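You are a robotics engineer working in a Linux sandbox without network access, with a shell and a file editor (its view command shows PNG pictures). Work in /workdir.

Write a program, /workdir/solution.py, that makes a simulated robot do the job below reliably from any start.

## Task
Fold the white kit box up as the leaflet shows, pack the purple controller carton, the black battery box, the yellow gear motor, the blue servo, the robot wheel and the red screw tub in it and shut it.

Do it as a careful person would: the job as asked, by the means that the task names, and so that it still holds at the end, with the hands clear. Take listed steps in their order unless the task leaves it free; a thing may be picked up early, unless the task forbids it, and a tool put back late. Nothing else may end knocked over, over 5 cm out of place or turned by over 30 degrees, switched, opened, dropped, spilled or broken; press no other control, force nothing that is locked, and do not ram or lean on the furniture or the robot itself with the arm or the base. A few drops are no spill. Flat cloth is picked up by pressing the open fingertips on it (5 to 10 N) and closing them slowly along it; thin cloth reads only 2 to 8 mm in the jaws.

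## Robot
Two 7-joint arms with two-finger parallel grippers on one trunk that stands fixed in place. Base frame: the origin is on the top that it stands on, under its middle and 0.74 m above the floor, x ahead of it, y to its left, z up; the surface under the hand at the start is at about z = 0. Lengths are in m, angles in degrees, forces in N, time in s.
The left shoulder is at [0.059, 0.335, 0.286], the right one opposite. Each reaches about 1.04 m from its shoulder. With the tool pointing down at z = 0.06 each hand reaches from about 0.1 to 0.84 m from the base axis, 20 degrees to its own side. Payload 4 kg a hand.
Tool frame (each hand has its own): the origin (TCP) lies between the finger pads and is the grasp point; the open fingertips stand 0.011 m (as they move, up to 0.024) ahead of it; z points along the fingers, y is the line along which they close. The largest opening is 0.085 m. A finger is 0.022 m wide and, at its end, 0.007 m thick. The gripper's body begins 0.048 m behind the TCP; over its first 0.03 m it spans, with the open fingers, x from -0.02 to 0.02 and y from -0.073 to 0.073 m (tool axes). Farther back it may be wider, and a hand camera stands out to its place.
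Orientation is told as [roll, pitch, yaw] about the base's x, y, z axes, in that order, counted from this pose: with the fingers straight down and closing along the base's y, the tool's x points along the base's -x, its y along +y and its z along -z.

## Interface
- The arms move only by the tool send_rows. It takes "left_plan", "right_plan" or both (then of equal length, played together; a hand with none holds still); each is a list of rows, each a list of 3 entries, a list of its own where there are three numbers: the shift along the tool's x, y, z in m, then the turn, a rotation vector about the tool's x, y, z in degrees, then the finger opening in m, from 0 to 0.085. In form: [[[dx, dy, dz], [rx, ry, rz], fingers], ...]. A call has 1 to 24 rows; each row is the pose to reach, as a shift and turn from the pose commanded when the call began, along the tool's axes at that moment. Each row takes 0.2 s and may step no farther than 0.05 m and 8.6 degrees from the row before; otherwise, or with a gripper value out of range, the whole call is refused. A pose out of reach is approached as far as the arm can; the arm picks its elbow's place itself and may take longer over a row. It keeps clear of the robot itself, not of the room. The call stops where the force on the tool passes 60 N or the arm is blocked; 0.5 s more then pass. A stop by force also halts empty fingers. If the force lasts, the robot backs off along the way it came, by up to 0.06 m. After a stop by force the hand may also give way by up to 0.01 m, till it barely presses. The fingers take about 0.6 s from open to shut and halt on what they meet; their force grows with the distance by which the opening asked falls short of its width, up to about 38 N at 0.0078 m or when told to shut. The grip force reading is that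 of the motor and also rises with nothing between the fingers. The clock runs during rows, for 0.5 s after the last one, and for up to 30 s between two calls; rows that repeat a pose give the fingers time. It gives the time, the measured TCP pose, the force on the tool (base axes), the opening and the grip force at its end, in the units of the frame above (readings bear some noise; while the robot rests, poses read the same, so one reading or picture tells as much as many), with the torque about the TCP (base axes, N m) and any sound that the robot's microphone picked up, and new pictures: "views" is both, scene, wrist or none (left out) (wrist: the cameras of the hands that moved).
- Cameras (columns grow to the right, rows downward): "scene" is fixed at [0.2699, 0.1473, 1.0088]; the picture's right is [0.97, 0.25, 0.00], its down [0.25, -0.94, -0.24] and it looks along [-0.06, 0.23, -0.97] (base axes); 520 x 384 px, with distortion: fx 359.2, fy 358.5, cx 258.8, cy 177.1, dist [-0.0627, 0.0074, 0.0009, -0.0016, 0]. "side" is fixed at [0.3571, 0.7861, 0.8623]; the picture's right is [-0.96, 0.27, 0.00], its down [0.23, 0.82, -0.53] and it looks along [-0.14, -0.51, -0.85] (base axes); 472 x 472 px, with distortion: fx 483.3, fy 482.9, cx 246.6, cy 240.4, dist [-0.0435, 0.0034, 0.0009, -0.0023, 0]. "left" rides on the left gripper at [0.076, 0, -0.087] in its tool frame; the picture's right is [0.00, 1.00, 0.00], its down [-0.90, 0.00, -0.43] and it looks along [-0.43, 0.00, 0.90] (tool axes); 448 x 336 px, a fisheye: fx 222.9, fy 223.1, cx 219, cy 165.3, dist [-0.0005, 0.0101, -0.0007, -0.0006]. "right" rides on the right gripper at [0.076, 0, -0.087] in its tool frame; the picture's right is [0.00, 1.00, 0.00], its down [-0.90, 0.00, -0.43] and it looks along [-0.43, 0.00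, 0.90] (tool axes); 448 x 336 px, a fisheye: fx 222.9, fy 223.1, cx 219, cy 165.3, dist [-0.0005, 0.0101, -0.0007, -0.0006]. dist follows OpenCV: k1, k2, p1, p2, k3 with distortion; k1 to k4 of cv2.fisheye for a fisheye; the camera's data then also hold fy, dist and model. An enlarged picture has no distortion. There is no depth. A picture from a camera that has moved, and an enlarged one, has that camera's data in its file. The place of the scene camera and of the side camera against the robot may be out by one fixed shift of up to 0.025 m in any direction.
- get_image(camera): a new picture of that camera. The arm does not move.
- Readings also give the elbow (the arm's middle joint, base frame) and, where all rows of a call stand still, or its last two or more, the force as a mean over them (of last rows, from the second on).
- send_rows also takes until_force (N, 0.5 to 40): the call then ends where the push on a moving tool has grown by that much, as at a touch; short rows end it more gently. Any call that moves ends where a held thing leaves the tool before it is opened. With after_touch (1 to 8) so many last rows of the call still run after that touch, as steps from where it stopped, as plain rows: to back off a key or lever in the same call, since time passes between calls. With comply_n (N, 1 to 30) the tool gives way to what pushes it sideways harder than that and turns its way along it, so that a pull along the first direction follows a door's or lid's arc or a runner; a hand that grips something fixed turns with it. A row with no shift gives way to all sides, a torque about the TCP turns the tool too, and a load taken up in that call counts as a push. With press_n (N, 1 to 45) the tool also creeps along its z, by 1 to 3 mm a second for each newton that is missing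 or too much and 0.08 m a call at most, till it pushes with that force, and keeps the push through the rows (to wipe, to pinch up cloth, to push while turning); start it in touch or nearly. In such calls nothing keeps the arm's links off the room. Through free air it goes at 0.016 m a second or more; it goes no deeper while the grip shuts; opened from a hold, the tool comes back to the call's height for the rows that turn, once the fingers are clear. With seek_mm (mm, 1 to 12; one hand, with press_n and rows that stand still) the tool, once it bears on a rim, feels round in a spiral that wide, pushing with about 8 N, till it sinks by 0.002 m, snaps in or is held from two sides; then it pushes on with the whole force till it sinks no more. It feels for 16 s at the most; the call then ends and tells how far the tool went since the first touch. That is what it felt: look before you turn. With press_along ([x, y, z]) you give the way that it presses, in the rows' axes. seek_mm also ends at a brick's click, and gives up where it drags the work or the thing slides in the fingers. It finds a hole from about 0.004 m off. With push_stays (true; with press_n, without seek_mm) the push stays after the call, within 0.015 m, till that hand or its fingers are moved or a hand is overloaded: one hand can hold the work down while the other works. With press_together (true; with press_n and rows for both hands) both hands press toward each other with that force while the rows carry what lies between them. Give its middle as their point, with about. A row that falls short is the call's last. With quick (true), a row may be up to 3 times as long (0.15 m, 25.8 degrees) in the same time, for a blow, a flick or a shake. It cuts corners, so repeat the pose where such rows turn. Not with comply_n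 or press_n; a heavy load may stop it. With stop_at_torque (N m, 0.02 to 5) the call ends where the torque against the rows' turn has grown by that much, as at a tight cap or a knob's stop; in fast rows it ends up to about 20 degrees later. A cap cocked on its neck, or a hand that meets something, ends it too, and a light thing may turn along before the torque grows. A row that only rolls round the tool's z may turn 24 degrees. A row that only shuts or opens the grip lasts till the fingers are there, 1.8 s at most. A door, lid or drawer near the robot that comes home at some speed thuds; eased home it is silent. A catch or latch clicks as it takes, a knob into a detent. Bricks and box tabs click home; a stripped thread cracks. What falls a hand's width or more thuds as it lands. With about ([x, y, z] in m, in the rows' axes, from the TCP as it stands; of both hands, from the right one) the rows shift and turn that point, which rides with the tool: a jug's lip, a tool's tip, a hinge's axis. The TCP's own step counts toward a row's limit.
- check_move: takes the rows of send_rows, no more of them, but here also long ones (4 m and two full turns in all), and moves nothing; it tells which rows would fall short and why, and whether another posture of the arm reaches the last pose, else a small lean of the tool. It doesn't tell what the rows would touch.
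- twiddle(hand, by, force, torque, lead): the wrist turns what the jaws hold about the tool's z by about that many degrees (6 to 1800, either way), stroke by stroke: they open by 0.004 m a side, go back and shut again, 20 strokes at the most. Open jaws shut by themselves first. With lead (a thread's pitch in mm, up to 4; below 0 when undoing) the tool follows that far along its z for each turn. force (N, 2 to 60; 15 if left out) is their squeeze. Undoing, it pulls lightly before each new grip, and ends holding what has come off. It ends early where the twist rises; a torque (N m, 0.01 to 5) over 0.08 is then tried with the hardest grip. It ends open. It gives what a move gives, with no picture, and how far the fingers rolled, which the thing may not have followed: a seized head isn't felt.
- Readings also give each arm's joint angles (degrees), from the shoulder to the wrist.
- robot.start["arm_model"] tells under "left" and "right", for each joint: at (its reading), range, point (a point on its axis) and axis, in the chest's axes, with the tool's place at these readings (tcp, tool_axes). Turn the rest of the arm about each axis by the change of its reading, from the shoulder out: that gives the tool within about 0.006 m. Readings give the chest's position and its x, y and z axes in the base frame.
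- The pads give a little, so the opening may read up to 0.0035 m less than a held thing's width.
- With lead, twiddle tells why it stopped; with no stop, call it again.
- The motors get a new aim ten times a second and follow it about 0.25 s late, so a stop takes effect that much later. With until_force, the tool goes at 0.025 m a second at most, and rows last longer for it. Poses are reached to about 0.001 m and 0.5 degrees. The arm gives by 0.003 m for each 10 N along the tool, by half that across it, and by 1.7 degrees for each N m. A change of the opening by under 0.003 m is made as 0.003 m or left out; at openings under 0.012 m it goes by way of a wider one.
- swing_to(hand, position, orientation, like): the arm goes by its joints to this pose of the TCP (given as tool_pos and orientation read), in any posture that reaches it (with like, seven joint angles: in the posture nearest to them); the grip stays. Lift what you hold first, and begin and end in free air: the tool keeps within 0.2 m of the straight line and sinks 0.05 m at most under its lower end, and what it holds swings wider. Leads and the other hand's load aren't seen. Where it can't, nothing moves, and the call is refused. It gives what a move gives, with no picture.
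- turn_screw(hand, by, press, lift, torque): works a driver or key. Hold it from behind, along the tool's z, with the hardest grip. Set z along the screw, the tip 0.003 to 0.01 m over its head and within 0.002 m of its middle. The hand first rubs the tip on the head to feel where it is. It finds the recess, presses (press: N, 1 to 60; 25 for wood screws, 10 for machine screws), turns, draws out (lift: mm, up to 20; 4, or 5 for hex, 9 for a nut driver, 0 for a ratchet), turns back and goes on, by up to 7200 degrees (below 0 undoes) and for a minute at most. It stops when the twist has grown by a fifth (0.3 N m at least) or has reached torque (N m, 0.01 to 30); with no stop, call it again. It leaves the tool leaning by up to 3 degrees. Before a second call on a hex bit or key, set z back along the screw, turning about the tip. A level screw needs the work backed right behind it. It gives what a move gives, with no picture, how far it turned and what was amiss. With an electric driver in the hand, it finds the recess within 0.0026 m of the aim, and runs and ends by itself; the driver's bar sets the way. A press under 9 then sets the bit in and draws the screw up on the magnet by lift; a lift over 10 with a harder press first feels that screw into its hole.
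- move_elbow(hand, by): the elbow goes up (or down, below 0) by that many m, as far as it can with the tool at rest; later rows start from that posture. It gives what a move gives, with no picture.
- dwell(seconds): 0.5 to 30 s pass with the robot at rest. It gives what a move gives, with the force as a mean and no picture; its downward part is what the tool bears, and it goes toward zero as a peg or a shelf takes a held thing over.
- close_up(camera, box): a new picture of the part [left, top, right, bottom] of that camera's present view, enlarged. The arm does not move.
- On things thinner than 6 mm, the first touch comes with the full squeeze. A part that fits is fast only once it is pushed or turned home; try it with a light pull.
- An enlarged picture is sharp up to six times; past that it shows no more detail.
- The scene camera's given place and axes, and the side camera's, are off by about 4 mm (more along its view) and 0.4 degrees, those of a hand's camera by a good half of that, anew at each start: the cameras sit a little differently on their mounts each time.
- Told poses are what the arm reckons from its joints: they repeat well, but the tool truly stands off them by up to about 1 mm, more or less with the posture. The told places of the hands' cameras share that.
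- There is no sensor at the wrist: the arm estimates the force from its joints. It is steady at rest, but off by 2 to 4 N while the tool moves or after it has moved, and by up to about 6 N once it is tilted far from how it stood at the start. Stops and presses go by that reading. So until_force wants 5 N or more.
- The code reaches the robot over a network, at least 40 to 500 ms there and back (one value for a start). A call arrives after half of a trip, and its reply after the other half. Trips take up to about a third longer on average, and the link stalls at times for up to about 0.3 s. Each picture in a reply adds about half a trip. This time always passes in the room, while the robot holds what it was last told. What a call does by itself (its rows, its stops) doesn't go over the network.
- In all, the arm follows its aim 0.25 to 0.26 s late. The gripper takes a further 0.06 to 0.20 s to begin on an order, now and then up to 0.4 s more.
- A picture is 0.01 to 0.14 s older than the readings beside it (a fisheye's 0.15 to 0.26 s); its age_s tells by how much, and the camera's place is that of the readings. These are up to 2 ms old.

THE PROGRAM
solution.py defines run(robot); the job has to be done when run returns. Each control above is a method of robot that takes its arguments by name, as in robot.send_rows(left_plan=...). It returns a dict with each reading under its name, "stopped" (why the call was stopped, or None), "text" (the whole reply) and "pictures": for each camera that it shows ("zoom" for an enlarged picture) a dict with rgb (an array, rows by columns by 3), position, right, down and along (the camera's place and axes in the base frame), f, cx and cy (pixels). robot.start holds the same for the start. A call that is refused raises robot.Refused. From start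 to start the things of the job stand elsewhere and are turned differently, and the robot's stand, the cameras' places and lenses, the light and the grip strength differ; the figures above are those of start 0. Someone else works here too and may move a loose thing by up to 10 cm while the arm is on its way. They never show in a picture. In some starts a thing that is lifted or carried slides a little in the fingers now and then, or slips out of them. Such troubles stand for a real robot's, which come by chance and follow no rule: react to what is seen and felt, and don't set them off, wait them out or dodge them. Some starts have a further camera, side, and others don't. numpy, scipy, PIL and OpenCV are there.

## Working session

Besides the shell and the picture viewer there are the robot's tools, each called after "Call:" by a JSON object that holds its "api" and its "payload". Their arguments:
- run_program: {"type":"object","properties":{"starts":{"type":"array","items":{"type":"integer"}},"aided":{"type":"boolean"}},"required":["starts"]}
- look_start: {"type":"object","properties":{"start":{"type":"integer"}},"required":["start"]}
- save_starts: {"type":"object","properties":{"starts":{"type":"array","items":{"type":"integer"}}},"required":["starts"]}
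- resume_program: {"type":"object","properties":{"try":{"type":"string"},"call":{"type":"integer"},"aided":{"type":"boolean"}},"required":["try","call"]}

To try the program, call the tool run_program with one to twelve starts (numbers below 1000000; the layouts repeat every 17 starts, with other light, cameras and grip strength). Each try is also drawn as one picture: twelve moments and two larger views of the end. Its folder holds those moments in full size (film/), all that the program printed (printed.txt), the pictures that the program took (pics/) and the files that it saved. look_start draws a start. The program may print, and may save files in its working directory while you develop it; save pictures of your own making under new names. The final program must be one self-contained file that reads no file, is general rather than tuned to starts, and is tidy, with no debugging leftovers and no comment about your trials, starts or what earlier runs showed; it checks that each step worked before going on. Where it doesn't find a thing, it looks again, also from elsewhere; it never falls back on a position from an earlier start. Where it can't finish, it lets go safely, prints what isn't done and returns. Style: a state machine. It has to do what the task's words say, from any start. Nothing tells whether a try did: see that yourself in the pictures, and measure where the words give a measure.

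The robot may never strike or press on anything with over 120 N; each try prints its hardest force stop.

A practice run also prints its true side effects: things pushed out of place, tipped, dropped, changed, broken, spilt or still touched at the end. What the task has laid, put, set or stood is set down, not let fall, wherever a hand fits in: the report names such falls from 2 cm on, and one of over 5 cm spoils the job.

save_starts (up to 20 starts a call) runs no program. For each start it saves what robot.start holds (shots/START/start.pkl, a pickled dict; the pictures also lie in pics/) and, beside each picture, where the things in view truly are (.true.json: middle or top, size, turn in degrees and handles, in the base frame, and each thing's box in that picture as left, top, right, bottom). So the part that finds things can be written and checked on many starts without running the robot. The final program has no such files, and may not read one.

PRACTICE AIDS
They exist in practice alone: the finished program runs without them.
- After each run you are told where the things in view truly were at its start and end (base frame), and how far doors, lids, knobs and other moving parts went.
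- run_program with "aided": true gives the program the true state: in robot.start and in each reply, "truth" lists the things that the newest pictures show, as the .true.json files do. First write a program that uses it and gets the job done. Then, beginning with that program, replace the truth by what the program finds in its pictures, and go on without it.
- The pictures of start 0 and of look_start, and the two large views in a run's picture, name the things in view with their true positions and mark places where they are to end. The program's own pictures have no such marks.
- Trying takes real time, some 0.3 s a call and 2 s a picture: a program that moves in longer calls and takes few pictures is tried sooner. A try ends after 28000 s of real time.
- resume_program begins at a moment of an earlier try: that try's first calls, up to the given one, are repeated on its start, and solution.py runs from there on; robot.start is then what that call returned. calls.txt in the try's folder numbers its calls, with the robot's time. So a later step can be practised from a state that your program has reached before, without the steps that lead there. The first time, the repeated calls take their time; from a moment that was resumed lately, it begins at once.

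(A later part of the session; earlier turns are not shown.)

```bash
cd /workdir && cat src/35_placing.py src/40_motion.py
```

```text
# ---------------------------------------------------------------- where the box should lie

GOOD_MERIT, CARD_MARGIN = 0.008, 0.007
PIXEL, CELL, YAW_STEP = 0.0025, 5, 5.0
SWING_ARM, LONG_CARRY = 0.2, 0.45
LONGEST_DRAG, DRAG_SLIP = 0.1, 1.5


def slide_frames(start, goal, step=0.02):
    """The box's frames on a straight way from start to goal."""
    swing = wrap(goal.yaw - start.yaw)
    count = int(max(np.linalg.norm(goal.origin - start.origin), 0.3 * np.radians(abs(swing))) / step) + 2
    return [Frame.on_table(*(start.origin + share * (goal.origin - start.origin))[:2], start.yaw + share * swing)
            for share in np.linspace(0, 1, count)]


def frames_along(corners, step):
    return corners[:1] + [frame for a, b in zip(corners, corners[1:]) for frame in slide_frames(a, b, step)[1:]]


class Lattice:
    """Places and turns of the box all over the table, and the shortest free slide to each of them."""

    def __init__(self, box, room, table, rim, may_turn):
        self.base, self.border = Frame(box.origin, table.frame.axes), int(0.36 / PIXEL)
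        self.yaws = box.yaw - self.base.yaw + (np.arange(-200, 201, YAW_STEP) if may_turn else np.zeros(1))
        ends = np.array([[-1], [1]]) * (table.half[:2] - 0.06) - table.frame.local(box.origin)[:2]
        first, last = (np.array([np.minimum(ends[0], 0), np.maximum(ends[1], 0)]) / (CELL * PIXEL)).astype(int)
        self.span, home = CELL * (last - first) + 1, (len(self.yaws) // 2, *-first)
        ticks = [np.arange(CELL * a - self.border, CELL * b + self.border + 1) * PIXEL for a, b in zip(first, last)]
        ground = self.base(np.stack(np.meshgrid(*ticks, [0.006], indexing="ij"), -1))
        self.low, self.footing = clearance(room, ground), -table.distance(ground[:, :, 0])
        self.high = np.minimum(self.low, clearance(STAND, ground))
        self.room = self.room_for(rim, FLOOR_CORNERS)
        passable = self.room >= CARD_MARGIN
        near_home = tuple(slice(max(i - 2, 0), i + 3) for i in home)
        passable[near_home] |= self.room[near_home] >= self.room[home]
        regions = ndimage.label(passable, np.ones((3, 3, 3)))[0]
        self.nodes = np.argwhere(regions == regions[home])
        self.marks = (self.nodes - home) * (SWING_ARM * np.radians(YAW_STEP), CELL * PIXEL, CELL * PIXEL)
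        pairs = spatial.cKDTree(self.nodes).query_pairs(1.8, output_type="ndarray").T
        tight = 1 + 150 * np.maximum(0.02 - self.at_nodes(self.room), 0)
        lengths = np.linalg.norm(self.marks[pairs[0]] - self.marks[pairs[1]], axis=1) * tight[pairs].mean(0)
        graph = sparse.coo_matrix((lengths, pairs), (len(self.nodes),) * 2)
        start = np.abs(self.marks).sum(1).argmin()
        self.way, self.before = sparse.csgraph.dijkstra(graph, False, start, True)

    def at_nodes(self, volume):
        return volume[tuple(self.nodes.T)]

    def least_under(self, field, points):
        least = np.ones((len(self.yaws), *(self.span // CELL + 1)))
        points = points[np.unique((points[:, :2] / 0.008).round(), axis=0, return_index=True)[1]]
        for layer, yaw in zip(least, self.yaws):
            for i, j, _ in (points @ turn(Z, yaw).T / PIXEL).round().astype(int) + self.border:
                np.minimum(layer, field[i:i + self.span[0]:CELL, j:j + self.span[1]:CELL], out=layer)
        return least

    def room_for(self, points, backed):
        """The room round card points, flat ones passing under the robot's feet, and the table left round others."""
        raised = points[:, 2] > 0.006
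        return np.minimum.reduce([self.least_under(self.low, points[~raised]), self.least_under(self.high, points[raised]),
                                  self.least_under(self.footing, backed)])

    def frame(self, node):
        return self.base.moved(*self.marks[node, 1:], self.yaws[self.nodes[node, 0]])

    def around(self, frame, radius):
        swing = SWING_ARM * np.radians(wrap(self.yaws[self.nodes[:, 0]] + self.base.yaw - frame.yaw))
        offsets = np.c_[swing, self.marks[:, 1:] - self.base.local(frame.origin)[:2]]
        return np.flatnonzero(np.linalg.norm(offsets, axis=1) < radius)

    def path(self, node):
        """The corners of the slide to a node."""
        chain = [node]
        while self.before[chain[-1]] >= 0:
            chain.append(self.before[chain[-1]])
        chain, corners = chain[::-1], [0]
        room = self.at_nodes(self.room)[chain]
        while corners[-1] < len(chain) - 1:
            a = corners[-1]
            for b in range(len(chain) - 1, a, -1):
                line = np.linspace(self.nodes[chain[a]], self.nodes[chain[b]], 2 * (b - a) + 1)
                passed = ndimage.map_coordinates(self.room, line.T, order=1, mode="nearest").min()
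                if b == a + 1 or (passed > min(room[a:b + 1].min(), 0.02) - 0.002 and abs(line[-1, 0] - line[0, 0]) < 20):
                    corners.append(b)
                    break
        return [self.frame(chain[i]) for i in corners]


class Placer:
    """Judges where on the table the box gives the arms room for what comes next."""

    def __init__(self, planner):
        self.planner, self.table, self.ahead, folds = planner, None, {}, {}
        self.tray, self.goal, self.pickers = None, None, dict.fromkeys(KINDS, HANDS)
        for name in itertools.chain(*STAGES):
            self.ahead[name] = Step(name, folds)
            folds.update(outcomes(name)[-1])

    def plan(self, step, box, joints_now=None, rough=False):
        """The hands' parts in a step where the box lies: (merit, worker, holder), or None."""
        sweep = box(step.sweep)
        room = min(clearance(self.planner.room, sweep), clearance(STAND, sweep[sweep[:, 2] > 0.006]))
        if room < 0.005 or self.table.distance(box(step.backing)).max() > 0:
            return None
        work, hold = step.rough if rough else (step.work, step.hold)
        if hold:
            plan = self.planner.together(work, hold, box, joints_now, 2 if rough else 8)
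        else:
            choice = self.planner.alone(work, box, joints_now, self.pickers.get(step.name, HANDS))
            plan = choice and (merit(choice.room, choice.price), choice, None)
        if plan and step.name == "back wall":
            sequel = self.plan(self.ahead["lid"], box, rough=rough)
            plan = sequel and (min(plan[0], sequel[0] - 0.002), *plan[1:])
        return plan and (min(plan[0], room + 0.002), *plan[1:])

    def prospect(self, box, stages, rough):
        """About how many of the coming steps can be made where the box lies, the roomy ones counting more."""
        total = 0.0
        for stage in stages:
            plans = [self.plan(self.ahead[name], box, rough=rough) for name in stage]
            merits = np.array([plan[0] for plan in plans if plan and plan[0] > 0])
            carry = max(np.linalg.norm(box.origin - self.tray.origin) - LONG_CARRY, 0)
            weight = 0.3 / (1 + 8 * carry) if stage[0] in KINDS else 1
            total += np.minimum(0.2 + 70 * merits, 0.8 + 12 * merits).sum() * weight
            rough = True
            if len(merits) < len(stage):
                break
        return total

    def goals(self, lattice, stages, toil):
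        """Nodes of the lattice at which the job can go on, the best first; the search widens till it finds a good one."""
        fits = [lattice.room_for(self.ahead[name].sweep, self.ahead[name].backing) for name in stages[0]]
        fits = np.clip([lattice.at_nodes(np.minimum(fit, lattice.room)) - 0.004 for fit in fits], 0, 0.012).sum(0)
        rated = {}

        def rate(nodes, count, reach=1.0):
            nodes = np.array([node for node in nodes if fits[node] > 0 and node not in rated], int)
            chance = fits[nodes] * np.exp(-toil[nodes] / reach)
            for node in nodes[np.argsort(self.planner.random.exponential(size=len(nodes)) / chance)[:count]]:
                rated[node] = self.prospect(lattice.frame(node), stages, True)
            return sorted((node for node in rated if rated[node] > 0), key=lambda node: toil[node] - rated[node])

        if self.goal:
            rate(lattice.around(self.goal, 0.02), 8)
        for count, reach in ((70, 0.3), (140, 0.6), (400, 3.0), (1200, 9.0)):
            best = rate(range(len(fits)), count, reach)
            for rank in (2, 1, 0, 0)[max(3 - len(best), 0):] if best else ():
                best = rate(lattice.around(lattice.frame(best[rank]), 0.035), 8)
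            if best and rated[best[0]] > 0.8 - count / 1000:
                break
        return best

    def move(self, box, folds, stages, joints_now=None):
        """The best slide for the coming steps, as far as one grip can take it: (frames, choice), or None."""
        grips = wall_grips(folds)
        lattice = Lattice(box, self.planner.room, self.table, rim_points(Frame(), folds), grips is not None)
        goals = self.goals(lattice, stages, (2 if grips else 5) * lattice.way)
        for node in goals[:6]:
            corners, self.goal = lattice.path(node), lattice.frame(node)
            frames = frames_along(corners, 0.02) if grips else frames_along(corners[:2], 0.01)[:round(LONGEST_DRAG / 0.01) + 1]
            for share in (1, 0.8, 0.6, 0.4, 0.2) if len(frames) > 1 else ():
                part = frames[:max(2, round(share * len(frames)))]
                overshot = Frame(box.origin + DRAG_SLIP * (part[-1].origin - box.origin), box.axes)
                options = grips.carried(part[:-1:2] + part[-1:]) if grips else holds(FLOOR_SPOTS, []).carried([box, overshot])
                choice = self.planner.alone(options, Frame(), joints_now)
                if choice:
                    return part, choice
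        return None
# ---------------------------------------------------------------- moving the hands

MOST_ROWS, ROW_TURN = 24, 8.0


def between(a, b, share):
    twist = Rotation.from_matrix(a.axes.T @ b.axes).as_rotvec()
    return Pose(a.position + (b.position - a.position) * share, a.axes @ Rotation.from_rotvec(twist * share).as_matrix(),
                a.width + (b.width - a.width) * share, b.pace)


def rows_needed(a, b):
    twist = np.degrees(Rotation.from_matrix(a.axes.T @ b.axes).magnitude())
    way = np.linalg.norm(b.position - a.position) + abs(b.width - a.width) / 2
    return max(1, int(np.ceil(max(way / b.pace, twist / ROW_TURN) - 1e-6)))


class Hands:
    """Both arms: what they read, what they were last told, and how they get about."""

    def __init__(self, robot, planner):
        self.robot, self.planner = robot, planner
        self.reading, self.aim = dict(robot.start), {}
        for hand in HANDS:
            self.aim[hand] = self.pose(hand)

    def note(self, reply):
        self.reading.update(reply)
        return reply

    def pose(self, hand):
        axes = Rotation.from_euler("xyz", self.reading[hand + "_orientation"], degrees=True).as_matrix() @ TOOL_DOWN
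        return Pose(np.array(self.reading[hand + "_tool_pos"]), axes, np.clip(self.width(hand), 0, WIDEST))

    def width(self, hand):
        return self.reading[hand + "_width"]

    def force(self, hand):
        return np.array(self.reading[hand + "_wrist_force"])

    def joints(self):
        return {hand: np.radians(self.reading[hand + "_joint angles"]) for hand in HANDS}

    def spheres(self, hand):
        return self.planner.arms[hand].spheres(self.joints()[hand][None], self.aim[hand].width)

    def settle(self, hand):
        self.aim[hand] = self.pose(hand)._replace(width=self.aim[hand].width)

    def follow(self, ways, may_stop=False, **options):
        """Take the hands through their lists of poses together; True unless the robot stopped on the way."""
        rows, last = [], {hand: self.aim[hand] for hand in ways}
        for goals in zip(*ways.values()):
            goals = {hand: self.loaded(hand, goal) for hand, goal in zip(ways, goals)}
            count = max(rows_needed(last[hand], goal) for hand, goal in goals.items())
            rows += [{hand: between(last[hand], goal, (i + 1) / count) for hand, goal in goals.items()}
                     for i in range(count)]
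            last = goals
        while rows:
            batch = rows[:MOST_ROWS]
            plans = {hand + "_plan": [self.row(self.aim[hand], row[hand]) for row in batch] for hand in ways}
            reply = self.note(self.robot.send_rows(**plans, **options))
            self.aim.update(batch[-1])
            stop, short = reply["stopped"] or "", any("out of reach" in key for key in reply)
            if not stop and not short:
                rows = rows[MOST_ROWS:]
                continue
            for hand in ways:
                self.settle(hand)
            if may_stop and not short:
                return False
            if "left the tool" not in stop:
                raise Trouble(stop or "a pose is out of reach")
            rest = rows[int(re.search(r"row (\d+)", stop).group(1)):] or rows[-1:]
            return self.follow({hand: [row[hand] for row in rest] for hand in ways}, **options)
        return True

    @staticmethod
    def row(origin, pose):
        shift = origin.axes.T @ (pose.position - origin.position)
        twist = Rotation.from_matrix(origin.axes.T @ pose.axes).as_rotvec(degrees=True)
        return [shift.round(5).tolist(), twist.round(3).tolist(), float(np.clip(pose.width, 0, WIDEST))]

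    def shift(self, hand, by, pace=FAST, **options):
        aim = self.aim[hand]
        return self.follow({hand: [aim._replace(position=aim.position + by, pace=pace)]}, **options)

    def set_jaws(self, hand, width):
        if abs(width - self.aim[hand].width) > 0.002:
            self.follow({hand: [self.aim[hand]._replace(width=width)]})

    def give(self, hand):
        return self.planner.arms[hand].give(self.joints()[hand])

    def push(self, hand):
        """The force that the hand puts on things, from how far it stays behind its aim."""
        return np.linalg.solve(self.give(hand), self.aim[hand].position - self.pose(hand).position)

    def loaded(self, hand, pose):
        """The aim at which the hand bears straight down at a pose with its load."""
        return pose._replace(position=pose.position - pose.load * self.give(hand) @ Z, load=0.0) if pose.load else pose

    def swing(self, hand, joints, splits=2):
        """Swing to a posture; where the arm finds no way, take it in halves and at last by rows."""
        position, axes = (a[0] for a in self.planner.arms[hand].forward(joints[None])[:2])
        angles = Rotation.from_matrix(axes @ TOOL_DOWN).as_euler("xyz", degrees=True)
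        try:
            reply = self.note(self.robot.swing_to(hand=hand, position=position.tolist(), orientation=angles.tolist(),
                                                  like=np.degrees(joints).round(2).tolist()))
        except self.robot.Refused:
            if not splits:
                self.follow({hand: [Pose(position, axes, self.aim[hand].width, 0.025)]})
                return
            self.swing(hand, (self.joints()[hand] + joints) / 2, splits - 1)
            self.swing(hand, joints, splits - 1)
            return
        self.settle(hand)
        if reply["stopped"]:
            raise Trouble(reply["stopped"])

    def itinerary(self, goals, widths, obstacles, keep_off):
        """Swings, one arm at a time, that end in the goal postures with an idle arm clear of the work."""
        now, idle = self.joints(), [hand for hand in HANDS if hand not in goals]
        in_the_way = [hand for hand in idle if gap_between(self.spheres(hand), keep_off[OTHER[hand]], ARM_RADII) < 0.03]
        rests = {hand: self.planner.rests(hand, now, obstacles, np.r_[self.spheres(OTHER[hand]), keep_off[OTHER[hand]]])
                 for hand in HANDS}
        beginnings = [[]] + [[(hand, rests[hand][rank])] for rank in range(3) for hand in HANDS if rank < len(rests[hand])]
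        beginnings += [[(hand, rests[hand][-1]) for hand in order] for order in (HANDS, HANDS[::-1]) if all(rests.values())]
        orders = [first + [(hand, goals[hand]) for hand in order] for first in beginnings for order in itertools.permutations(goals)
                  if set(in_the_way) <= set(dict(first)) and not (first and first[-1][0] == order[0] and len(goals) > 1)]
        for rounds in (0, 40, 400):
            for order in orders:
                joints, swings = dict(now), []
                for hand, goal in order:
                    other = self.planner.arms[OTHER[hand]].spheres(joints[OTHER[hand]][None], widths[OTHER[hand]])
                    postures = Router(self.planner, hand, joints[hand], goal, widths[hand], obstacles, other).route(rounds)
                    if postures is None:
                        break
                    joints[hand] = goal
                    swings.append((hand, postures))
                else:
                    return swings
        raise Trouble("no free way for the arms")

    def bring(self, choices, frame, obstacles):
        """Take the hands to where their strokes begin."""
        starts = {choice.hand: choice.stroke.placed(frame).poses()[0] for choice in choices}
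        goals = {c.hand: self.planner.arms[c.hand].refine(c.joints[0], *starts[c.hand][:2]) for c in choices}
        widths = {hand: max(self.aim[hand].width, starts.get(hand, self.aim[hand]).width) for hand in HANDS}
        keep_off = {**{hand: self.spheres(hand) for hand in HANDS}, **{choice.hand: choice.spheres for choice in choices}}
        for hand, postures in self.itinerary(goals, widths, obstacles, keep_off):
            for joints in postures:
                if np.abs(joints - self.joints()[hand]).max() > 0.03:
                    self.swing(hand, joints)
        self.follow({hand: [pose._replace(pace=FAST)] for hand, pose in starts.items()})
```

```bash
cd /workdir && cat src/50_job.py
```

```text
# ---------------------------------------------------------------- the state machine

MOST_TRIES, MOST_SLIDES, MOST_TROUBLES = 5, 7, 14
CLEAR_VOTE, FOLDED_EAR_WIDTH = 120, 0.0052


def apart(a, b, points):
    return np.linalg.norm(a(points) - b(points), axis=-1).max()


def item_block(name, frame):
    kind = KINDS[name]
    half = vec(kind.length, kind.width, 0) * (0.44 if kind.round else 0.5)
    return Block(frame, -half, half + Z * (kind.height + TRAY_FLOOR))


class Job:
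    """Each state is a method that does its part and returns the next state."""

    def __init__(self, robot):
        self.robot, self.planner = robot, Planner(robot.start)
        self.hands = Hands(robot, self.planner)
        self.eyes, self.placer = Eyes(robot, self.hands), Placer(self.planner)
        self.todo, self.tries = list(itertools.chain(*STAGES)), collections.Counter()
        self.step = self.plan = self.held = self.unchecked = self.pinched = None
        self.slides, self.troubles, self.sights = 0, 0, []

    def run(self):
        state = self.survey
        while state:
            try:
                state = state()
            except (Trouble, self.robot.Refused) as trouble:
                print(f"{self.step or 'looking round'}: {trouble}")
                self.troubles += 1
                state = self.recover if self.troubles < MOST_TROUBLES else self.give_up if state != self.give_up else None
        print("Not done: " + ", ".join(self.todo) if self.todo else "The box is folded, packed and shut.")

    # ---- what the states share

    @property
    def box(self):
        return self.eyes.tracker.box

    @property
    def folds(self):
        return self.eyes.tracker.folds

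    def stages(self):
        return [names for names in ([name for name in stage if name in self.todo] for stage in STAGES) if names]

    def bring(self, choices, frame):
        self.hands.bring(choices, frame, standing_blocks(self.box, self.folds))

    def touched(self, shift):
        self.eyes.tracker.loosen(shift, 2.0)
        self.sights = []

    def go_and_see(self, target, distance, hands=HANDS):
        """Take a hand's camera to a new view of a place; gives the pictures, those of the fixed cameras too."""
        choices = []
        for hand in hands:
            blockers = np.r_[POLE_SPHERES, BASE_SPHERES, np.c_[self.hands.spheres(OTHER[hand])[0], ARM_RADII]]
            earlier = [axes for other, axes in self.sights if other == hand or len(hands) > 1]
            options = viewpoints(target, distance, self.hands.aim[hand].width, earlier, blockers)
            options.avoiding(standing_blocks(self.box, self.folds), allowance=-0.02)
            choices.append(self.planner.alone(options, Frame(), self.hands.joints(), (hand,)))
        choice = max(filter(None, choices), key=lambda c: merit(c.room, c.price), default=None)
        if not choice:
            return self.eyes.look(*hands, *self.eyes.fixed)
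        self.sights.append((choice.hand, choice.stroke.axes[0]))
        self.bring([choice], Frame())
        return self.eyes.look(choice.hand, *self.eyes.fixed)

    def see_box(self, *hands):
        """Make sure of the box's place, from where the hands are or else from better places."""
        verdict = self.eyes.follow_box(self.eyes.look(*hands, *self.eyes.fixed[:1]))
        for attempt in range(4):
            if verdict != "lost" and self.eyes.tracker.doubt() < 0.0022:
                return attempt == 0
            verdict = self.eyes.follow_box(self.go_and_see(self.box.origin, 0.4), reach=0.16 + 0.2 * attempt)
        if verdict == "lost":
            raise Trouble("the box is not to be found")
        return False

    def still_there(self, planned, *hands):
        """A last look with the hands in place; true if the plan holds."""
        return self.see_box(*hands) and apart(planned, self.box, FLOOR_CORNERS) < 0.008

    def learn_room(self, views):
        self.planner.things = self.eyes.obstacles(views)
        self.placer.table, self.placer.tray = self.eyes.table, self.eyes.tray

    # ---- the states

    def survey(self):
        """Find everything, and let each hand's camera see the blank from two sides, which shows how it is mounted."""
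        eyes = self.eyes
        views = eyes.look(*eyes.fixed, *HANDS)
        found = eyes.find_all(views)
        self.learn_room(views)
        for hand in HANDS * 2:
            fresh = self.go_and_see(self.box(Y * 0.06), 0.42, (hand,))
            views += fresh
            found = found and eyes.follow_box(fresh) != "lost" or eyes.find_all(views[-6:])
        if not found:
            raise Trouble("the blank is not to be found")
        along = eyes.table.frame.axes[:, 0] * np.sign((self.box.origin - eyes.tray.origin) @ eyes.table.frame.axes[:, 0])
        views += self.go_and_see(eyes.table.frame.origin + along * (eyes.table.half[0] - 0.25), 0.5)
        self.learn_room(views)
        return self.choose

    def choose(self):
        """Take the roomiest step of those that are due, or make room."""
        if self.held:
            return self.stow
        if not self.todo:
            return None
        due = self.stages()[0]
        self.step = due[0]
        if any(self.tries[name] >= MOST_TRIES for name in due) or self.slides > MOST_SLIDES:
            return self.give_up
        if any(name in KINDS and name not in self.eyes.items for name in due):
            return self.seek
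        for name in set(due) & set(KINDS):
            self.placer.pickers[name] = [hand for hand in HANDS if self.pick_plan(name, hand, GRIP_LEANS)]
        plans = {name: self.placer.plan(Step(name, self.folds), self.box, self.hands.joints()) for name in due}
        plans = {name: plan for name, plan in plans.items() if plan and plan[0] > GOOD_MERIT - 0.006 * self.slides}
        if not plans:
            return self.slide
        self.step = max(plans, key=lambda name: plans[name][0])
        self.plan = plans[self.step]
        return self.fetch if self.step in KINDS else self.fold

    def slide(self):
        """Move the box over the table: by a standing wall, or while it is flat with a pressing fingertip."""
        self.slides += 1
        planned = self.box
        move = self.placer.move(planned, self.folds, self.stages(), self.hands.joints())
        if not move:
            return self.choose
        frames, choice = move
        if apart(frames[-1], self.placer.goal, FLOOR_CORNERS) > 0.01:
            self.slides -= 0.7
        hand, stroke = choice.hand, choice.stroke
        self.bring([choice], planned)
        if not self.still_there(planned, hand):
            return self.choose
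        way = stroke.placed(self.box).poses()
        self.touched(0.004)
        if "wall" in stroke.note:
            self.hands.follow({hand: way[1:] + way[-1:] * 2})
            for frame in (frames[1:][i:i + 12] for i in range(0, len(frames) - 1, 12)):
                self.hands.follow({hand: [stroke.placed(f).poses()[-1]._replace(pace=0.015) for f in frame]})
                self.eyes.tracker.put_box(frame[-1], 0.004)
            self.hands.follow({hand: stroke.placed(frames[-1]).poses()[-2::-1]})
        else:
            self.drag(hand, way, frames[-1].origin)
        self.see_box(hand)
        return self.choose

    def drag(self, hand, way, goal):
        """The fingertip slips on the card, so look how far the card has followed and go on."""
        pressing, left = way[-1], DRAG_SLIP * np.linalg.norm(goal - self.box.origin)
        self.hands.follow({hand: way[1:]})
        for _ in range(3):
            rest = goal - self.box.origin
            length = min(np.linalg.norm(rest), left)
            if length < 0.004:
                break
            pressing, left = pressing._replace(position=pressing.position + unit(rest) * length), left - length
            self.hands.follow({hand: [pressing]})
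            self.eyes.tracker.put_box(Frame(self.box.origin + unit(rest) * length / DRAG_SLIP, self.box.axes), 0.008)
            self.eyes.follow_box(self.eyes.look(hand, *self.eyes.fixed))
        self.hands.follow({hand: [pressing._replace(position=pressing.position + Z * HOVER, load=0.0, pace=0.02)]})

    def fold(self):
        """One hand presses the card down, where the step needs that, and the other makes the stroke."""
        planned, (_, worker, holder) = self.box, self.plan
        choices = [choice for choice in (worker, holder) if choice]
        self.bring(choices, planned)
        if not self.still_there(planned, *(choice.hand for choice in choices)):
            self.tries[self.step] += 0.5
            return self.choose
        self.tries[self.step] += 1
        if holder:
            press = holder.stroke.placed(self.box).poses()
            self.hands.follow({holder.hand: press[1:4]})
            self.touched(0.0007)
            self.eyes.follow_box(self.eyes.look(worker.hand), reach=0.02)
        way, pause = worker.stroke.placed(self.box).poses(), worker.stroke.note.get("pause", 0)
        self.unchecked, self.pinched = self.step, None
        self.hands.follow({worker.hand: way[:pause]})
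        self.pinched = self.hands.width(worker.hand)
        if self.step in ("inner wall", "lid"):
            return self.shut if self.step == "lid" else self.seat
        self.hands.follow({worker.hand: way[pause:]})
        if holder:
            self.hands.follow({holder.hand: press[-2::-1]})
        return self.check

    def seat(self):
        """While the jaws hold the two walls together, the other hand presses on their top; it stays till the jaws are out."""
        _, worker, holder = self.plan
        way, press = worker.stroke.placed(self.box).poses(worker.stroke.note["pause"]), holder.stroke.placed(self.box).poses(4)
        for hand, poses in ((holder.hand, press[:-2]), (worker.hand, way[:-1]), (holder.hand, press[-2:-1]),
                            (worker.hand, way[-1:]), (holder.hand, press[-1:])):
            self.hands.follow({hand: poses})
        return self.check

    def shut(self):
        """With the lid upright, see how far the box has slid: go on from there, or let the lid back."""
        planned, worker = self.box, self.plan[1]
        pause = worker.stroke.note["pause"]
        self.touched(0.006)
        self.eyes.expect(HALF_SHUT)
        verdict = self.eyes.follow_box(self.eyes.look(*HANDS, *self.eyes.fixed), HALF_SHUT, 0.1)
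        box = self.box if verdict == "seen" and self.eyes.tracker.doubt() < 0.004 else planned
        if verdict == "lost" or apart(planned, self.box, FLOOR_CORNERS) > 0.035:
            self.hands.follow({worker.hand: worker.stroke.placed(planned).poses()[pause - 1::-1]})
        else:
            self.hands.follow({worker.hand: worker.stroke.placed(box).poses(pause)})
        return self.check

    def check(self):
        """See what the stroke has done to the creases."""
        name, eyes, possible = self.unchecked, self.eyes, outcomes(self.unchecked)
        good = np.array([made(name, {**self.folds, **outcome}) for outcome in possible])
        felt = name in EARS and (self.pinched or 0) > FOLDED_EAR_WIDTH
        self.touched(0.003 if self.plan[2] else 0.008)
        eyes.expect(possible, 1 + 2 * CLEAR_VOTE * felt)
        for attempt in range(4):
            views = self.go_and_see(self.box(PANELS[name].crease * (0.5, 0.7, 0)), 0.36) if attempt else eyes.look(*HANDS, *eyes.fixed)
            verdict = eyes.follow_box(views, possible)
            lead = abs(eyes.votes[good].max() - eyes.votes[~good].max())
            exact = name in EARS + ("inner wall",) or eyes.tracker.doubt(name) < 2.5
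            if verdict != "lost" and lead > CLEAR_VOTE and exact and eyes.tracker.doubt() < 0.0022:
                break
        self.unchecked, self.slides = None, 0
        if made(name, self.folds):
            self.todo.remove(name)
        else:
            self.hands.set_jaws(self.plan[1].hand, WIDEST)
        return self.choose

    def seek(self):
        """Look for the things that are still to be packed: on the tray, in the box, round them, all over the table."""
        eyes, middle = self.eyes, self.eyes.table.frame.origin
        for target, distance, reach in ((eyes.tray.origin, 0.3, 0.25), (self.box.origin, 0.3, 0.25), (eyes.tray.origin, 0.42, 0.45),
                                        (self.box.origin, 0.42, 0.45), (middle, 0.5, 0.85)):
            missing = [name for name in KINDS if name in self.todo and name not in eyes.items]
            if missing:
                views = self.go_and_see(target, distance)
                for name in missing:
                    eyes.find_item(name, views[:1], target, reach) or eyes.find_item(name, views[1:], target, reach)
        self.tries.update(name for name in KINDS if name in self.todo and name not in eyes.items for _ in range(2))
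        return self.choose

    def pick_plan(self, name, hand, leans):
        item = self.eyes.items[name]
        others = [item_block(other, frame) for other, frame in self.eyes.items.items() if other != name and other in self.todo]
        options = pick_strokes(KINDS[name], leans)
        obstacles = others + standing_blocks(self.box, self.folds)
        gap = clearance(obstacles, item(options.spheres), HAND_RADII).min(1)
        options.room = np.minimum(options.room, 2 * gap + 0.016)
        return self.planner.without("tray").alone(options, item, self.hands.joints(), (hand,))

    def place_plan(self, name, hand, lean, joints):
        return self.planner.alone(place_strokes(KINDS[name], (lean,), slot_of(KINDS[name])), self.box, {hand: joints}, (hand,))

    def fetch(self):
        """Take the next thing up."""
        name, eyes, pairs = self.step, self.eyes, []
        for hand, lean in itertools.product(self.placer.pickers[name], GRIP_LEANS):
            pick = self.pick_plan(name, hand, (lean,))
            place = pick and self.place_plan(name, hand, lean, pick.joints[-1])
            if place:
                pairs.append((merit(min(pick.room, place.room), pick.price + place.price), pick))
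        if not pairs:
            return self.slide
        pick, planned, kind = max(pairs, key=lambda pair: pair[0])[1], eyes.items.pop(name), KINDS[name]
        self.tries[name] += 0.5
        self.bring([pick], planned)
        if not eyes.find_item(name, eyes.look(pick.hand), planned.origin, 0.13):
            return self.choose
        swivel = 0.0 if kind.round else wrap(eyes.items[name].yaw - planned.yaw, 180)
        item = Frame(eyes.items[name].origin, planned.axes @ turn(Z, swivel))
        if apart(planned, item, np.r_[[X, -X]] * 0.05) > 0.02:
            return self.choose
        way = pick.stroke.placed(item).poses()
        del eyes.items[name]
        self.hands.follow({pick.hand: way[:-1]})
        if abs(self.hands.width(pick.hand) - kind.width) > 0.0038:
            self.hands.follow({pick.hand: way[2::-1]})
            return self.choose
        self.held = (pick.hand, pick.stroke.note["lean"], item)
        self.hands.follow({pick.hand: way[-1:]})
        return self.stow

    def holding(self):
        hand = self.held[0]
        if self.hands.width(hand) < self.hands.aim[hand].width + 0.0025:
            self.held = None
        return bool(self.held)

    def stow(self):
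        """Set the held thing down in its place in the box, and see that it stands there."""
        name, planned, (hand, lean, _) = self.step, self.box, self.held
        place = self.place_plan(name, hand, lean, self.hands.joints()[hand])
        if not self.holding():
            return self.choose
        if not place:
            self.put_back()
            return self.choose
        self.bring([place], planned)
        if not self.holding() or not self.still_there(planned, hand):
            return self.choose
        way = place.stroke.placed(self.box).poses()
        self.hands.follow({hand: way[:3]})
        self.held = None
        self.hands.follow({hand: way[3:]})
        self.touched(0.0007)
        if self.eyes.find_item(name, self.eyes.look(hand), self.box((*KINDS[name].slot, 0)), 0.1) and self.packed(name):
            self.todo.remove(name)
            self.slides = 0
        return self.choose if set(self.todo) & set(KINDS) else self.count

    def packed(self, name):
        """Whether a thing lies in the box, clear of where the wings and the tuck flap go."""
        corners = self.box.local(np.concatenate(LOOKS[name].placed(self.eyes.items[name])))
        return bool((np.abs(corners[:, :2]) < (0.092, 0.069)).all() and corners[:, 1].min() > -0.063)

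    def put_back(self):
        hand, lean, item = self.held
        options = place_strokes(KINDS[self.step], (lean,), Frame(Z * TRAY_FLOOR))
        choice = self.planner.without("tray").alone(options, item, self.hands.joints(), (hand,))
        if not choice:
            raise Trouble("there is no way to set the thing down")
        self.bring([choice], item)
        self.held = None
        self.hands.follow({hand: choice.stroke.placed(item).poses()})

    def count(self):
        """See all six things in the box before it is shut."""
        missing = list(KINDS)
        for attempt in range(3):
            views = self.go_and_see(self.box.origin, 0.3)
            self.eyes.follow_box(views)
            for name in missing:
                self.eyes.items.pop(name, None)
                self.eyes.find_item(name, views[:1], self.box.origin, 0.12)
            missing = [name for name in missing if name not in self.eyes.items or not self.packed(name)]
            if not missing:
                break
        self.todo += missing
        return self.choose

    def recover(self):
        """Let go of the card, lift the hands clear and see how things stand."""
        for hand in sorted(HANDS, key=lambda hand: self.hands.push(hand)[2], reverse=True):
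            self.lift(hand)
        if not self.planner.things:
            return self.survey
        if self.unchecked:
            return self.check
        self.touched(0.004)
        self.see_box(*HANDS)
        return self.choose

    def lift(self, hand):
        hands, aim = self.hands, self.hands.aim[hand]
        if aim.position[2] < HOVER + 0.02:
            if not (self.held and self.held[0] == hand) and hands.width(hand) > aim.width + 0.001:
                hands.set_jaws(hand, min(hands.width(hand) + 0.016, WIDEST))
            hands.shift(hand, Z * (HOVER + 0.03 - aim.position[2]), EASY, may_stop=True)

    def give_up(self):
        for hand in HANDS:
            self.lift(hand)
        return None


def run(robot):
    Job(robot).run()
```

```bash
cd /workdir && cat src/37_pictures.py src/38_tracking.py
```

```text
# ---------------------------------------------------------------- pictures

TABLE_TINT = vec(0.537, 0.69, 0.582)
HUES = {"red": (358, 14), "orange": (27, 11), "yellow": (50, 11), "blue": (222, 22), "purple": (275, 25)}
POLE_SPHERES = np.array([(0, 0, z, 0.05) for z in (0.02, 0.06)] + [(x, 0, 0.09, 0.042) for x in (-0.09, -0.04, 0.025)]
                        + [(*MAST(Z * z), 0.028) for z in np.arange(0, 0.8, 0.03)])
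BASE_SPHERES = np.array([(x, y, z, 0.053 if z < 0.2 else 0.068) for x, y in ARM_FOOT.values()
                         for z in np.arange(0.01, 0.32, 0.04)])


def ramp(values, zero, width):
    return np.clip((values - zero) / width, -1, 1)


def table_gains(rgb):
    """The gains that make the card white, judged by the table's colour; None if too little of it shows."""
    colour = cv2.blur(rgb.astype(np.float32), (5, 5))[::3, ::3]
    green = colour[(colour[..., 1] > 1.04 * colour[..., 0] + 1) & (colour[..., 1] > 1.1 * colour[..., 2])]
    return TABLE_TINT / np.median(green, 0) if len(green) > 800 else None


class View:
    """A picture with its camera, and what its pixels say for or against each paint."""

    def __init__(self, camera, picture, gains, robot_spheres):
        self.camera, self.fisheye = camera, picture.get("model") == "fisheye"
        self.told = self.frame = Frame(picture["position"], np.array([picture[k] for k in ("right", "down", "along")]).T)
        self.focus, self.middle = vec(picture["f"], picture.get("fy", picture["f"])), vec(picture["cx"], picture["cy"])
        self.dist = np.array(picture.get("dist", np.zeros(5)), float)
        self.colour = cv2.GaussianBlur((picture["rgb"] * gains).astype(np.float32), (0, 0), 0.6)
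        self.size, self.contrast = self.colour.shape[1::-1], self.colour[..., 1] - self.colour[..., 0]
        red, green, blue = np.moveaxis(cv2.GaussianBlur(self.colour, (0, 0), 0.6) + 0.02, 2, 0)
        self.rays = self.coarse_rays()
        rim = self.enlarged(self.rays[..., 2] < 0.47)
        self.green = np.minimum(ramp(np.log(green / red), 0.11, 0.05), ramp(np.log(green / blue), 0.03, 0.05))
        self.green[rim | (green < 0.17)] = -1
        self.robot = self.covered_by(robot_spheres) | rim

    def coarse_rays(self):
        lens = np.array([[self.focus[0], 0, self.middle[0]], [0, self.focus[1], self.middle[1]], [0, 0, 1]])
        grid = np.stack(np.meshgrid(*[np.arange(1.5, n, 4) for n in self.size]), -1)
        flat = (cv2.fisheye if self.fisheye else cv2).undistortPoints(grid.reshape(-1, 1, 2), lens, self.dist)
        return unit(np.c_[flat[:, 0], np.ones(len(flat))]).reshape(*grid.shape[:2], 3).astype(np.float32)

    def enlarged(self, coarse_mask):
        return cv2.resize(coarse_mask.astype(np.uint8), self.size, interpolation=cv2.INTER_NEAREST) > 0

    def covered_by(self, spheres):
        centres = self.frame.local(spheres[:, :3])
        beyond = dot(centres, centres) - spheres[:, 3] ** 2
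        near = self.rays @ centres[beyond > 0].T.astype(np.float32) > np.sqrt(beyond[beyond > 0])
        return self.enlarged(ndimage.binary_dilation(near.any(-1)))

    def off(self, table):
        """The pixels that look past the table."""
        rays = self.rays @ self.frame.axes.T
        ground = self.frame.origin + rays * (self.frame.origin[2] / np.maximum(-rays[..., 2:], 1e-3))
        return self.enlarged((table.distance(ground * (1, 1, 0)) > -0.004) | (rays[..., 2] > -0.05))

    def lens(self, local):
        x, y, z = np.moveaxis(local, -1, 0)
        if self.fisheye:
            radius = np.hypot(x, y) + 1e-9
            angle = np.arctan2(radius, z)
            scale = angle * np.polyval([*self.dist[::-1], 1], np.minimum(angle, 1.4) ** 2) / radius
            u, v = x * scale, y * scale
        else:
            (k1, k2, p1, p2, k3), u, v = self.dist, x / np.maximum(z, 0.02), y / np.maximum(z, 0.02)
            square = np.minimum(u * u + v * v, 2.0)
            scale = 1 + square * (k1 + square * (k2 + square * k3))
            u, v = (u * (scale + 2 * p1 * v + 2 * p2 * u) + p2 * square, v * (scale + 2 * p2 * u + 2 * p1 * v) + p1 * square)
        return np.clip(np.stack([u, v], -1) * self.focus + self.middle, -3000, 3000)

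    def pixels(self, points):
        return self.lens(self.frame.local(points))

    @staticmethod
    def sample(image, pixels, outside=0.0):
        return cv2.remap(image, pixels.astype(np.float32), None, cv2.INTER_LINEAR, None, cv2.BORDER_CONSTANT, outside)

    def mask(self, outlines):
        mask, ends = np.zeros(self.size[::-1], np.uint8), np.cumsum([len(outline) for outline in outlines])
        for corners in np.split(self.pixels(np.concatenate(outlines)), ends[:-1]):
            cv2.fillPoly(mask, [np.int32(corners * 8 + 0.5)], 1, shift=3)
        return mask

    def evidence(self, paint, unsure):
        """From 1 for a pixel of this paint to -1 for another; 0 where it is unsure, unless the table shows."""
        hue, saturation, value = np.moveaxis(cv2.cvtColor(self.colour, cv2.COLOR_RGB2HSV), 2, 0)
        plain = np.minimum(-self.green, ramp(saturation, 0.3, -0.06))
        if paint == "card":
            verdict = np.where(self.green > 0, -self.green, np.maximum(np.minimum(plain, ramp(value, 0.45, 0.1)), 0))
        elif paint == "grey":
            verdict = np.minimum(plain, ramp(value, 0.8, -0.08))
        elif paint == "black":
            verdict = np.minimum(np.maximum(plain, ramp(value, 0.25, -0.05)), ramp(value, 0.44, -0.07))
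        else:
            middle, spread = HUES[paint]
            verdict = np.minimum(ramp(saturation, 0.3, 0.12), ramp(np.abs(wrap(hue - middle)), spread, -3))
            verdict = np.maximum(verdict, np.minimum(plain, hulls(verdict > 0)))
        return np.where((self.robot | unsure) & (self.green < 0), 0, verdict).astype(np.float32)


def hulls(mask):
    """1 within the hull of each patch, which takes in its print and labels, and -1 outside."""
    filled = np.zeros(mask.shape, np.uint8)
    for patch in cv2.findContours(mask.astype(np.uint8), cv2.RETR_EXTERNAL, cv2.CHAIN_APPROX_SIMPLE)[0]:
        cv2.fillConvexPoly(filled, cv2.convexHull(patch), 1)
    return cv2.erode(filled, np.ones((3, 3))) * 2.0 - 1


class Shape:
    """Flat painted outlines in a thing's own frame."""

    def __init__(self, parts):
        self.outlines = collections.defaultdict(list)
        for paint, outline in parts:
            self.outlines[paint].append(outline)
        self.radius = max(np.linalg.norm(outline[:, :2], axis=1).max() for _, outline in parts)
        self.cell = np.clip(self.radius / 10, 0.003, 0.01)

    def placed(self, frame, paint=None):
        return [frame(outline) for name, outlines in self.outlines.items() if paint in (None, name) for outline in outlines]

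    def layers(self, thickness):
        layers = collections.defaultdict(list)
        for paint, outlines in self.outlines.items():
            for outline in outlines:
                layers[paint, int(outline[:, 2].mean() / thickness)].append(outline)
        return layers


def slab(x0, x1, y0, y1, z=0.0):
    return dense_outline(np.array([(x0, y0, z), (x1, y0, z), (x1, y1, z), (x0, y1, z)], float), 0.03)


def prism(paint, outline, height):
    return [(paint, outline + Z * z) for z in np.linspace(0.003, 0.003 + height, 4)]


def disc(radius, z):
    return np.array([(*polar(radius, angle), z) for angle in range(0, 360, 20)])


def box_shape(folds):
    frames = panel_frames(Frame(), folds)
    return Shape([("card", frames[name](rim)) for name, rim in RIMS.items()])


class Judge:
    """Scores placed shapes against some views."""

    def __init__(self, views, unsure):
        self.views, self.unsure, self.known = views, [unsure(view) for view in views], {}

    def evidence(self, paint):
        if paint not in self.known:
            self.known[paint] = [view.evidence(paint, unsure) for view, unsure in zip(self.views, self.unsure)]
        return zip(self.views, self.known[paint])

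    def tally(self, shape, frame):
        """The sum of the evidence under the shape, and the sum of its sizes."""
        under = [image[view.mask(shape.placed(frame, paint)) > 0]
                 for paint in shape.outlines for view, image in self.evidence(paint)]
        return sum(float(values.sum()) for values in under), sum(float(np.abs(values).sum()) for values in under)

    def score(self, shape, frame):
        return self.tally(shape, frame)[0]

    def climb(self, shape, frame, step, finest=0.0008):
        """The best frame near this one."""
        best = self.score(shape, frame)
        while step > finest:
            moves = np.r_[np.eye(3), -np.eye(3)] * (step, step, np.degrees(step / shape.radius))
            improved = False
            for move in moves:
                trial = frame.moved(*move)
                score = self.score(shape, trial)
                if score > best:
                    best, frame, improved = score, trial, True
            step = step if improved else step / 2
        return frame

    def ground_map(self, paint, points):
        """The least evidence that any view has for each point of a grid."""
        seen = np.array([view.sample(image, view.pixels(points)) for view, image in self.evidence(paint)])
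        least = np.where(np.abs(seen) > 0.05, seen, 2).min(0)
        return np.where(least < 2, least, 0).astype(np.float32)

    def search(self, shape, centre, reach, count):
        """The likeliest frames of a shape within reach of a place: its paint ends at its outline and has no gaps."""
        cell = shape.cell
        half, span = int(shape.radius / cell) + 4, int(reach / cell)
        ticks = np.arange(-span - half, span + half + 1) * cell
        layers = shape.layers(0.045)
        heights = {key: np.concatenate(outlines)[:, 2].mean() for key, outlines in layers.items()}
        maps = {key: self.ground_map(key[0], np.stack(np.meshgrid(centre[0] + ticks, centre[1] + ticks, [z]), -1)[:, :, 0])
                for key, z in heights.items()}
        yaws, scores = np.arange(0, 360, 6 if shape.radius > 0.1 else 15), []
        for yaw in yaws:
            stamps = {key: np.zeros((2 * half + 1,) * 2, np.float32) for key in layers}
            for key, stamp in stamps.items():
                for outline in layers[key]:
                    cv2.fillPoly(stamp, [np.int32(((outline @ turn(Z, yaw).T)[:, :2] / cell + half) * 8)], 1, shift=3)
            whole, score, block = np.max(list(stamps.values()), 0), 0, np.ones((5, 5))
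            for key, stamp in stamps.items():
                rim = stamp * (1 - cv2.erode(whole, block)) - cv2.dilate(stamp, block) * (1 - whole)
                score += cv2.matchTemplate(maps[key], rim, cv2.TM_CCORR)
                score += cv2.matchTemplate(np.minimum(maps[key], 0), stamp, cv2.TM_CCORR)
            scores.append(score)
        scores = np.array(scores)
        peaks = np.argwhere(scores == ndimage.maximum_filter(scores, (7, 9, 9), mode=("wrap", "nearest", "nearest")))
        peaks = peaks[np.argsort(-scores[tuple(peaks.T)])[:count]]
        return [Frame.on_table(centre[0] + (i - span) * cell, centre[1] + (j - span) * cell, yaws[k]) for k, j, i in peaks]

    def outline_score(self, shape, frame):
        """The same measure as in the search, taken in the pictures themselves."""
        score, block = 0.0, np.ones((9, 9))
        for paint in shape.outlines:
            for view, image in self.evidence(paint):
                mask = view.mask(shape.placed(frame, paint))
                score += image[cv2.erode(mask, block) < mask].sum() - image[cv2.dilate(mask, block) > mask].sum()
                score += np.minimum(image[mask > 0], 0).sum()
        return score

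    def candidates(self, shape, centre, reach, count):
        """Frames that a shape may have within reach of a place, the best first."""
        frames = [self.climb(shape, frame, shape.cell, shape.cell / 3) for frame in self.search(shape, centre, reach, count)]
        return sorted(frames, key=lambda frame: -self.outline_score(shape, frame))

    def find(self, shape, centre, reach, count=3):
        return self.climb(shape, self.candidates(shape, centre, reach, count)[0], shape.cell / 3, 0.0004)

    def coverage(self, shape, frame):
        """How well the shape is borne out (up to 1) by the view that does so best, of those that show it large enough."""
        paint, best = next(iter(shape.outlines)), 0.0
        for view, image in self.evidence(paint):
            mask = view.mask(shape.placed(frame, paint))
            ring = image[cv2.dilate(mask, np.ones((9, 9))) > cv2.dilate(mask, np.ones((3, 3)))]
            best = max(best, (image[mask > 0].sum() - np.maximum(ring, 0).sum()) / max(int(mask.sum()), 30))
        return best


# ---------------------------------------------------------------- following the box

CAMERAS = ("scene", "side", "left", "right")
CREASES = [name for name in PANELS if name != "floor"]
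MOUNT_SPREAD = {"scene": (0.013, 0.45), "side": (0.013, 0.45), "left": (0.0025, 0.25), "right": (0.0025, 0.25)}
POSTURE_SPREAD = {"scene": (0.0003, 0.01), "side": (0.0003, 0.01), "left": (0.0005, 0.08), "right": (0.0005, 0.08)}


def edge_samples():
    """Points along the panels' edges: their panel, place and direction."""
    names, points, tangents = [], [], []
    for name, panel in PANELS.items():
        rim = dense_outline(panel.outline, 0.008)
        steps = np.roll(rim, -1, 0) - rim
        long = np.linalg.norm(steps, axis=1) > 0.004
        names += [name] * long.sum()
        points.append((rim + steps / 2)[long])
        tangents.append(unit(steps[long]))
    return names, np.concatenate(points), np.concatenate(tangents)


EDGE_PANELS, EDGE_POINTS, EDGE_TANGENTS = edge_samples()
EDGE_CARRIED = np.array([[carried_by(name, [crease]) for crease in CREASES] for name in EDGE_PANELS])


def six(spread):
    return np.repeat([spread[0], np.radians(spread[1])], 3)


class Tracker:
    """The box's place, its creases and the cameras' mounts, fitted together to the card's outline on the table."""

    def __init__(self):
        self.state = np.zeros(3 + len(CREASES) + 6 * len(CAMERAS))
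        self.cov = np.diag(np.r_[np.ones(3), np.full(len(CREASES), np.radians(0.7)),
                                 np.ravel([six(MOUNT_SPREAD[camera]) for camera in CAMERAS])] ** 2)

    @property
    def box(self):
        return Frame.on_table(*self.state[:2], np.degrees(self.state[2]))

    @property
    def folds(self):
        return dict(zip(CREASES, np.degrees(self.state[3:])))

    def doubt(self, crease=None):
        """How unsure a crease's angle is, or else the place of the card's far ends."""
        spread = np.sqrt(np.diag(self.cov))
        return np.degrees(spread[3 + CREASES.index(crease)]) if crease else np.linalg.norm(spread[:3] * (1, 1, 0.2))

    def reset(self, index, value, spread):
        self.state[index], self.cov[index], self.cov[:, index] = value, 0, 0
        self.cov[index, index] = spread ** 2

    def put_box(self, frame, spread):
        for index, value in enumerate((*frame.origin[:2], np.radians(frame.yaw))):
            self.reset(index, value, spread * (5 if index == 2 else 1))

    def put_folds(self, folds, spread):
        for name, angle in folds.items():
            self.reset(3 + CREASES.index(name), np.radians(angle), np.radians(spread))

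    def loosen(self, shift, bend):
        bends = np.radians(bend) * np.where(np.abs(self.state[3:3 + len(CREASES)]) > 0.05, 1, 0.3)
        self.cov += np.diag(np.r_[shift, shift, 5 * shift, bends, np.tile(six((0.00005, 0.005)), len(CAMERAS))] ** 2)

    @staticmethod
    def mount_index(view):
        return 3 + len(CREASES) + 6 * CAMERAS.index(view.camera) + np.arange(6)

    def aim(self, view, extra=0.0):
        error = self.state[self.mount_index(view)] + extra
        view.frame = view.told @ Frame(error[:3], Rotation.from_rotvec(error[3:]).as_matrix())

    def edges(self):
        """The edge samples in the base frame: places, directions, their panels' normals, and how the state moves them."""
        frames, box = panel_frames(self.box, self.folds), self.box
        axes = np.array([frames[name].axes for name in EDGE_PANELS])
        points = np.einsum("nij,nj->ni", axes, EDGE_POINTS) + [frames[name].origin for name in EDGE_PANELS]
        pivots = np.array([frames[name].axes @ np.cross(PANELS[name].outward, Z) for name in CREASES])
        centres = np.array([frames[name](PANELS[name].crease) for name in CREASES])
        bending = np.cross(pivots, points[:, None] - centres) * EDGE_CARRIED[..., None]
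        sliding = np.stack([X + 0 * points, Y + 0 * points, np.cross(Z, points - box.origin)], 1)
        return points, np.einsum("nij,nj->ni", axes, EDGE_TANGENTS), axes[:, :, 2], np.concatenate([sliding, bending], 1)

    @staticmethod
    def measure(view, card, outlines, edges, reach):
        """For the outline's samples that a view shows: how far outside the seen edge lies (px), and the slopes of that."""
        points, tangents, faces, motions = edges
        local = view.frame.local(points)
        pixels = view.lens(local)
        slopes = np.stack([view.lens(local + 1e-4 * axis) - pixels for axis in np.eye(3)], -1) / 1e-4
        along = unit(np.einsum("nij,nj->ni", slopes, tangents @ view.frame.axes))
        normals = along[:, ::-1] * (1, -1)
        thickness = np.abs(dot(normals, np.einsum("nij,nj->ni", slopes, faces @ view.frame.axes))) * CARD / 2
        mask = view.mask(outlines).astype(np.float32)
        covered = [view.sample(mask, (pixels + side * 2.5 * normals)[None], 1.0)[0] for side in (1, -1)]
        normals = normals * np.sign(covered[1] - covered[0])[:, None]
        keep = np.flatnonzero((np.abs(covered[1] - covered[0]) > 0.9) & (local[:, 2] > 0.03))
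        if not len(keep):
            return np.zeros(0), np.zeros((0, motions.shape[1] + 6)), np.zeros(0)
        offsets = np.arange(-reach - 3, reach + 3.1, 0.5)
        line = pixels[keep, None] + (thickness[keep, None] + offsets)[..., None] * normals[keep, None]
        profile = sum(view.sample(view.contrast, line + aside * along[keep, None]) for aside in (-1.5, 0, 1.5)) / 3
        rise = np.gradient(profile, axis=1)
        inside, outside = view.sample(card, line), view.sample(view.green, line)
        valid = (inside[:, :-12] > 0.3) & (outside[:, 12:] > 0.3)
        strength = np.where(valid, rise[:, 6:-6], 0) * np.exp(-0.5 * (offsets[6:-6] / reach) ** 2)
        found = strength.max(1) > 0.008
        window = strength.argmax(1)[:, None] + 6 + np.arange(-4, 5)
        peak = np.take_along_axis(rise, window, 1)
        peak = np.maximum(peak - 0.4 * peak[:, 4:5], 0) + 1e-9
        misses = (dot(peak, offsets[window]) / peak.sum(1))[found]
        keep = keep[found]
        pull = np.einsum("ni,nij->nj", normals[keep], slopes[keep])
        slope = np.c_[np.einsum("nj,nkj->nk", pull @ view.frame.axes.T, motions[keep]), -pull, np.cross(pull, local[keep])]
        return misses, slope, np.hypot(0.5, 0.0005 * np.linalg.norm(pull, axis=1))

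    def update(self, judge):
        """Take a judge's views in; gives the number of edge samples that fit."""
        seen = list(judge.evidence("card"))
        size, own = len(self.state), 3 + len(CREASES)
        prior = np.r_[self.state, np.zeros(6 * len(seen))]
        trust = np.diag(np.r_[np.zeros(size), np.ravel([six(POSTURE_SPREAD[view.camera]) for view, _ in seen]) ** -2.0])
        trust[:size, :size] = np.linalg.inv(self.cov)
        state = prior.copy()
        for reach in (11, 8, 6, 4, 3, 2.5, 2.5):
            information, gradient, fitting = trust.copy(), trust @ (prior - state), 0
            edges, outlines = self.edges(), box_shape(self.folds).placed(self.box)
            for k, (view, card) in enumerate(seen):
                posture = size + 6 * k + np.arange(6)
                self.aim(view, state[posture])
                misses, slope, noise = self.measure(view, card, outlines, edges, reach)
                index, slope = np.r_[:own, self.mount_index(view), posture], np.c_[slope, slope[:, own:]]
                weights = 0.3 / noise ** 2 / (1 + (misses / (0.4 * reach)) ** 2) ** 2
                information[np.ix_(index, index)] += (slope.T * weights) @ slope
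                gradient[index] += slope.T @ (weights * misses)
                fitting += np.sum(np.abs(misses) < 1.2)
            cov = np.linalg.inv(information)
            state += cov @ gradient
            self.state = state[:size].copy()
        self.cov = cov[:size, :size]
        return fitting
```

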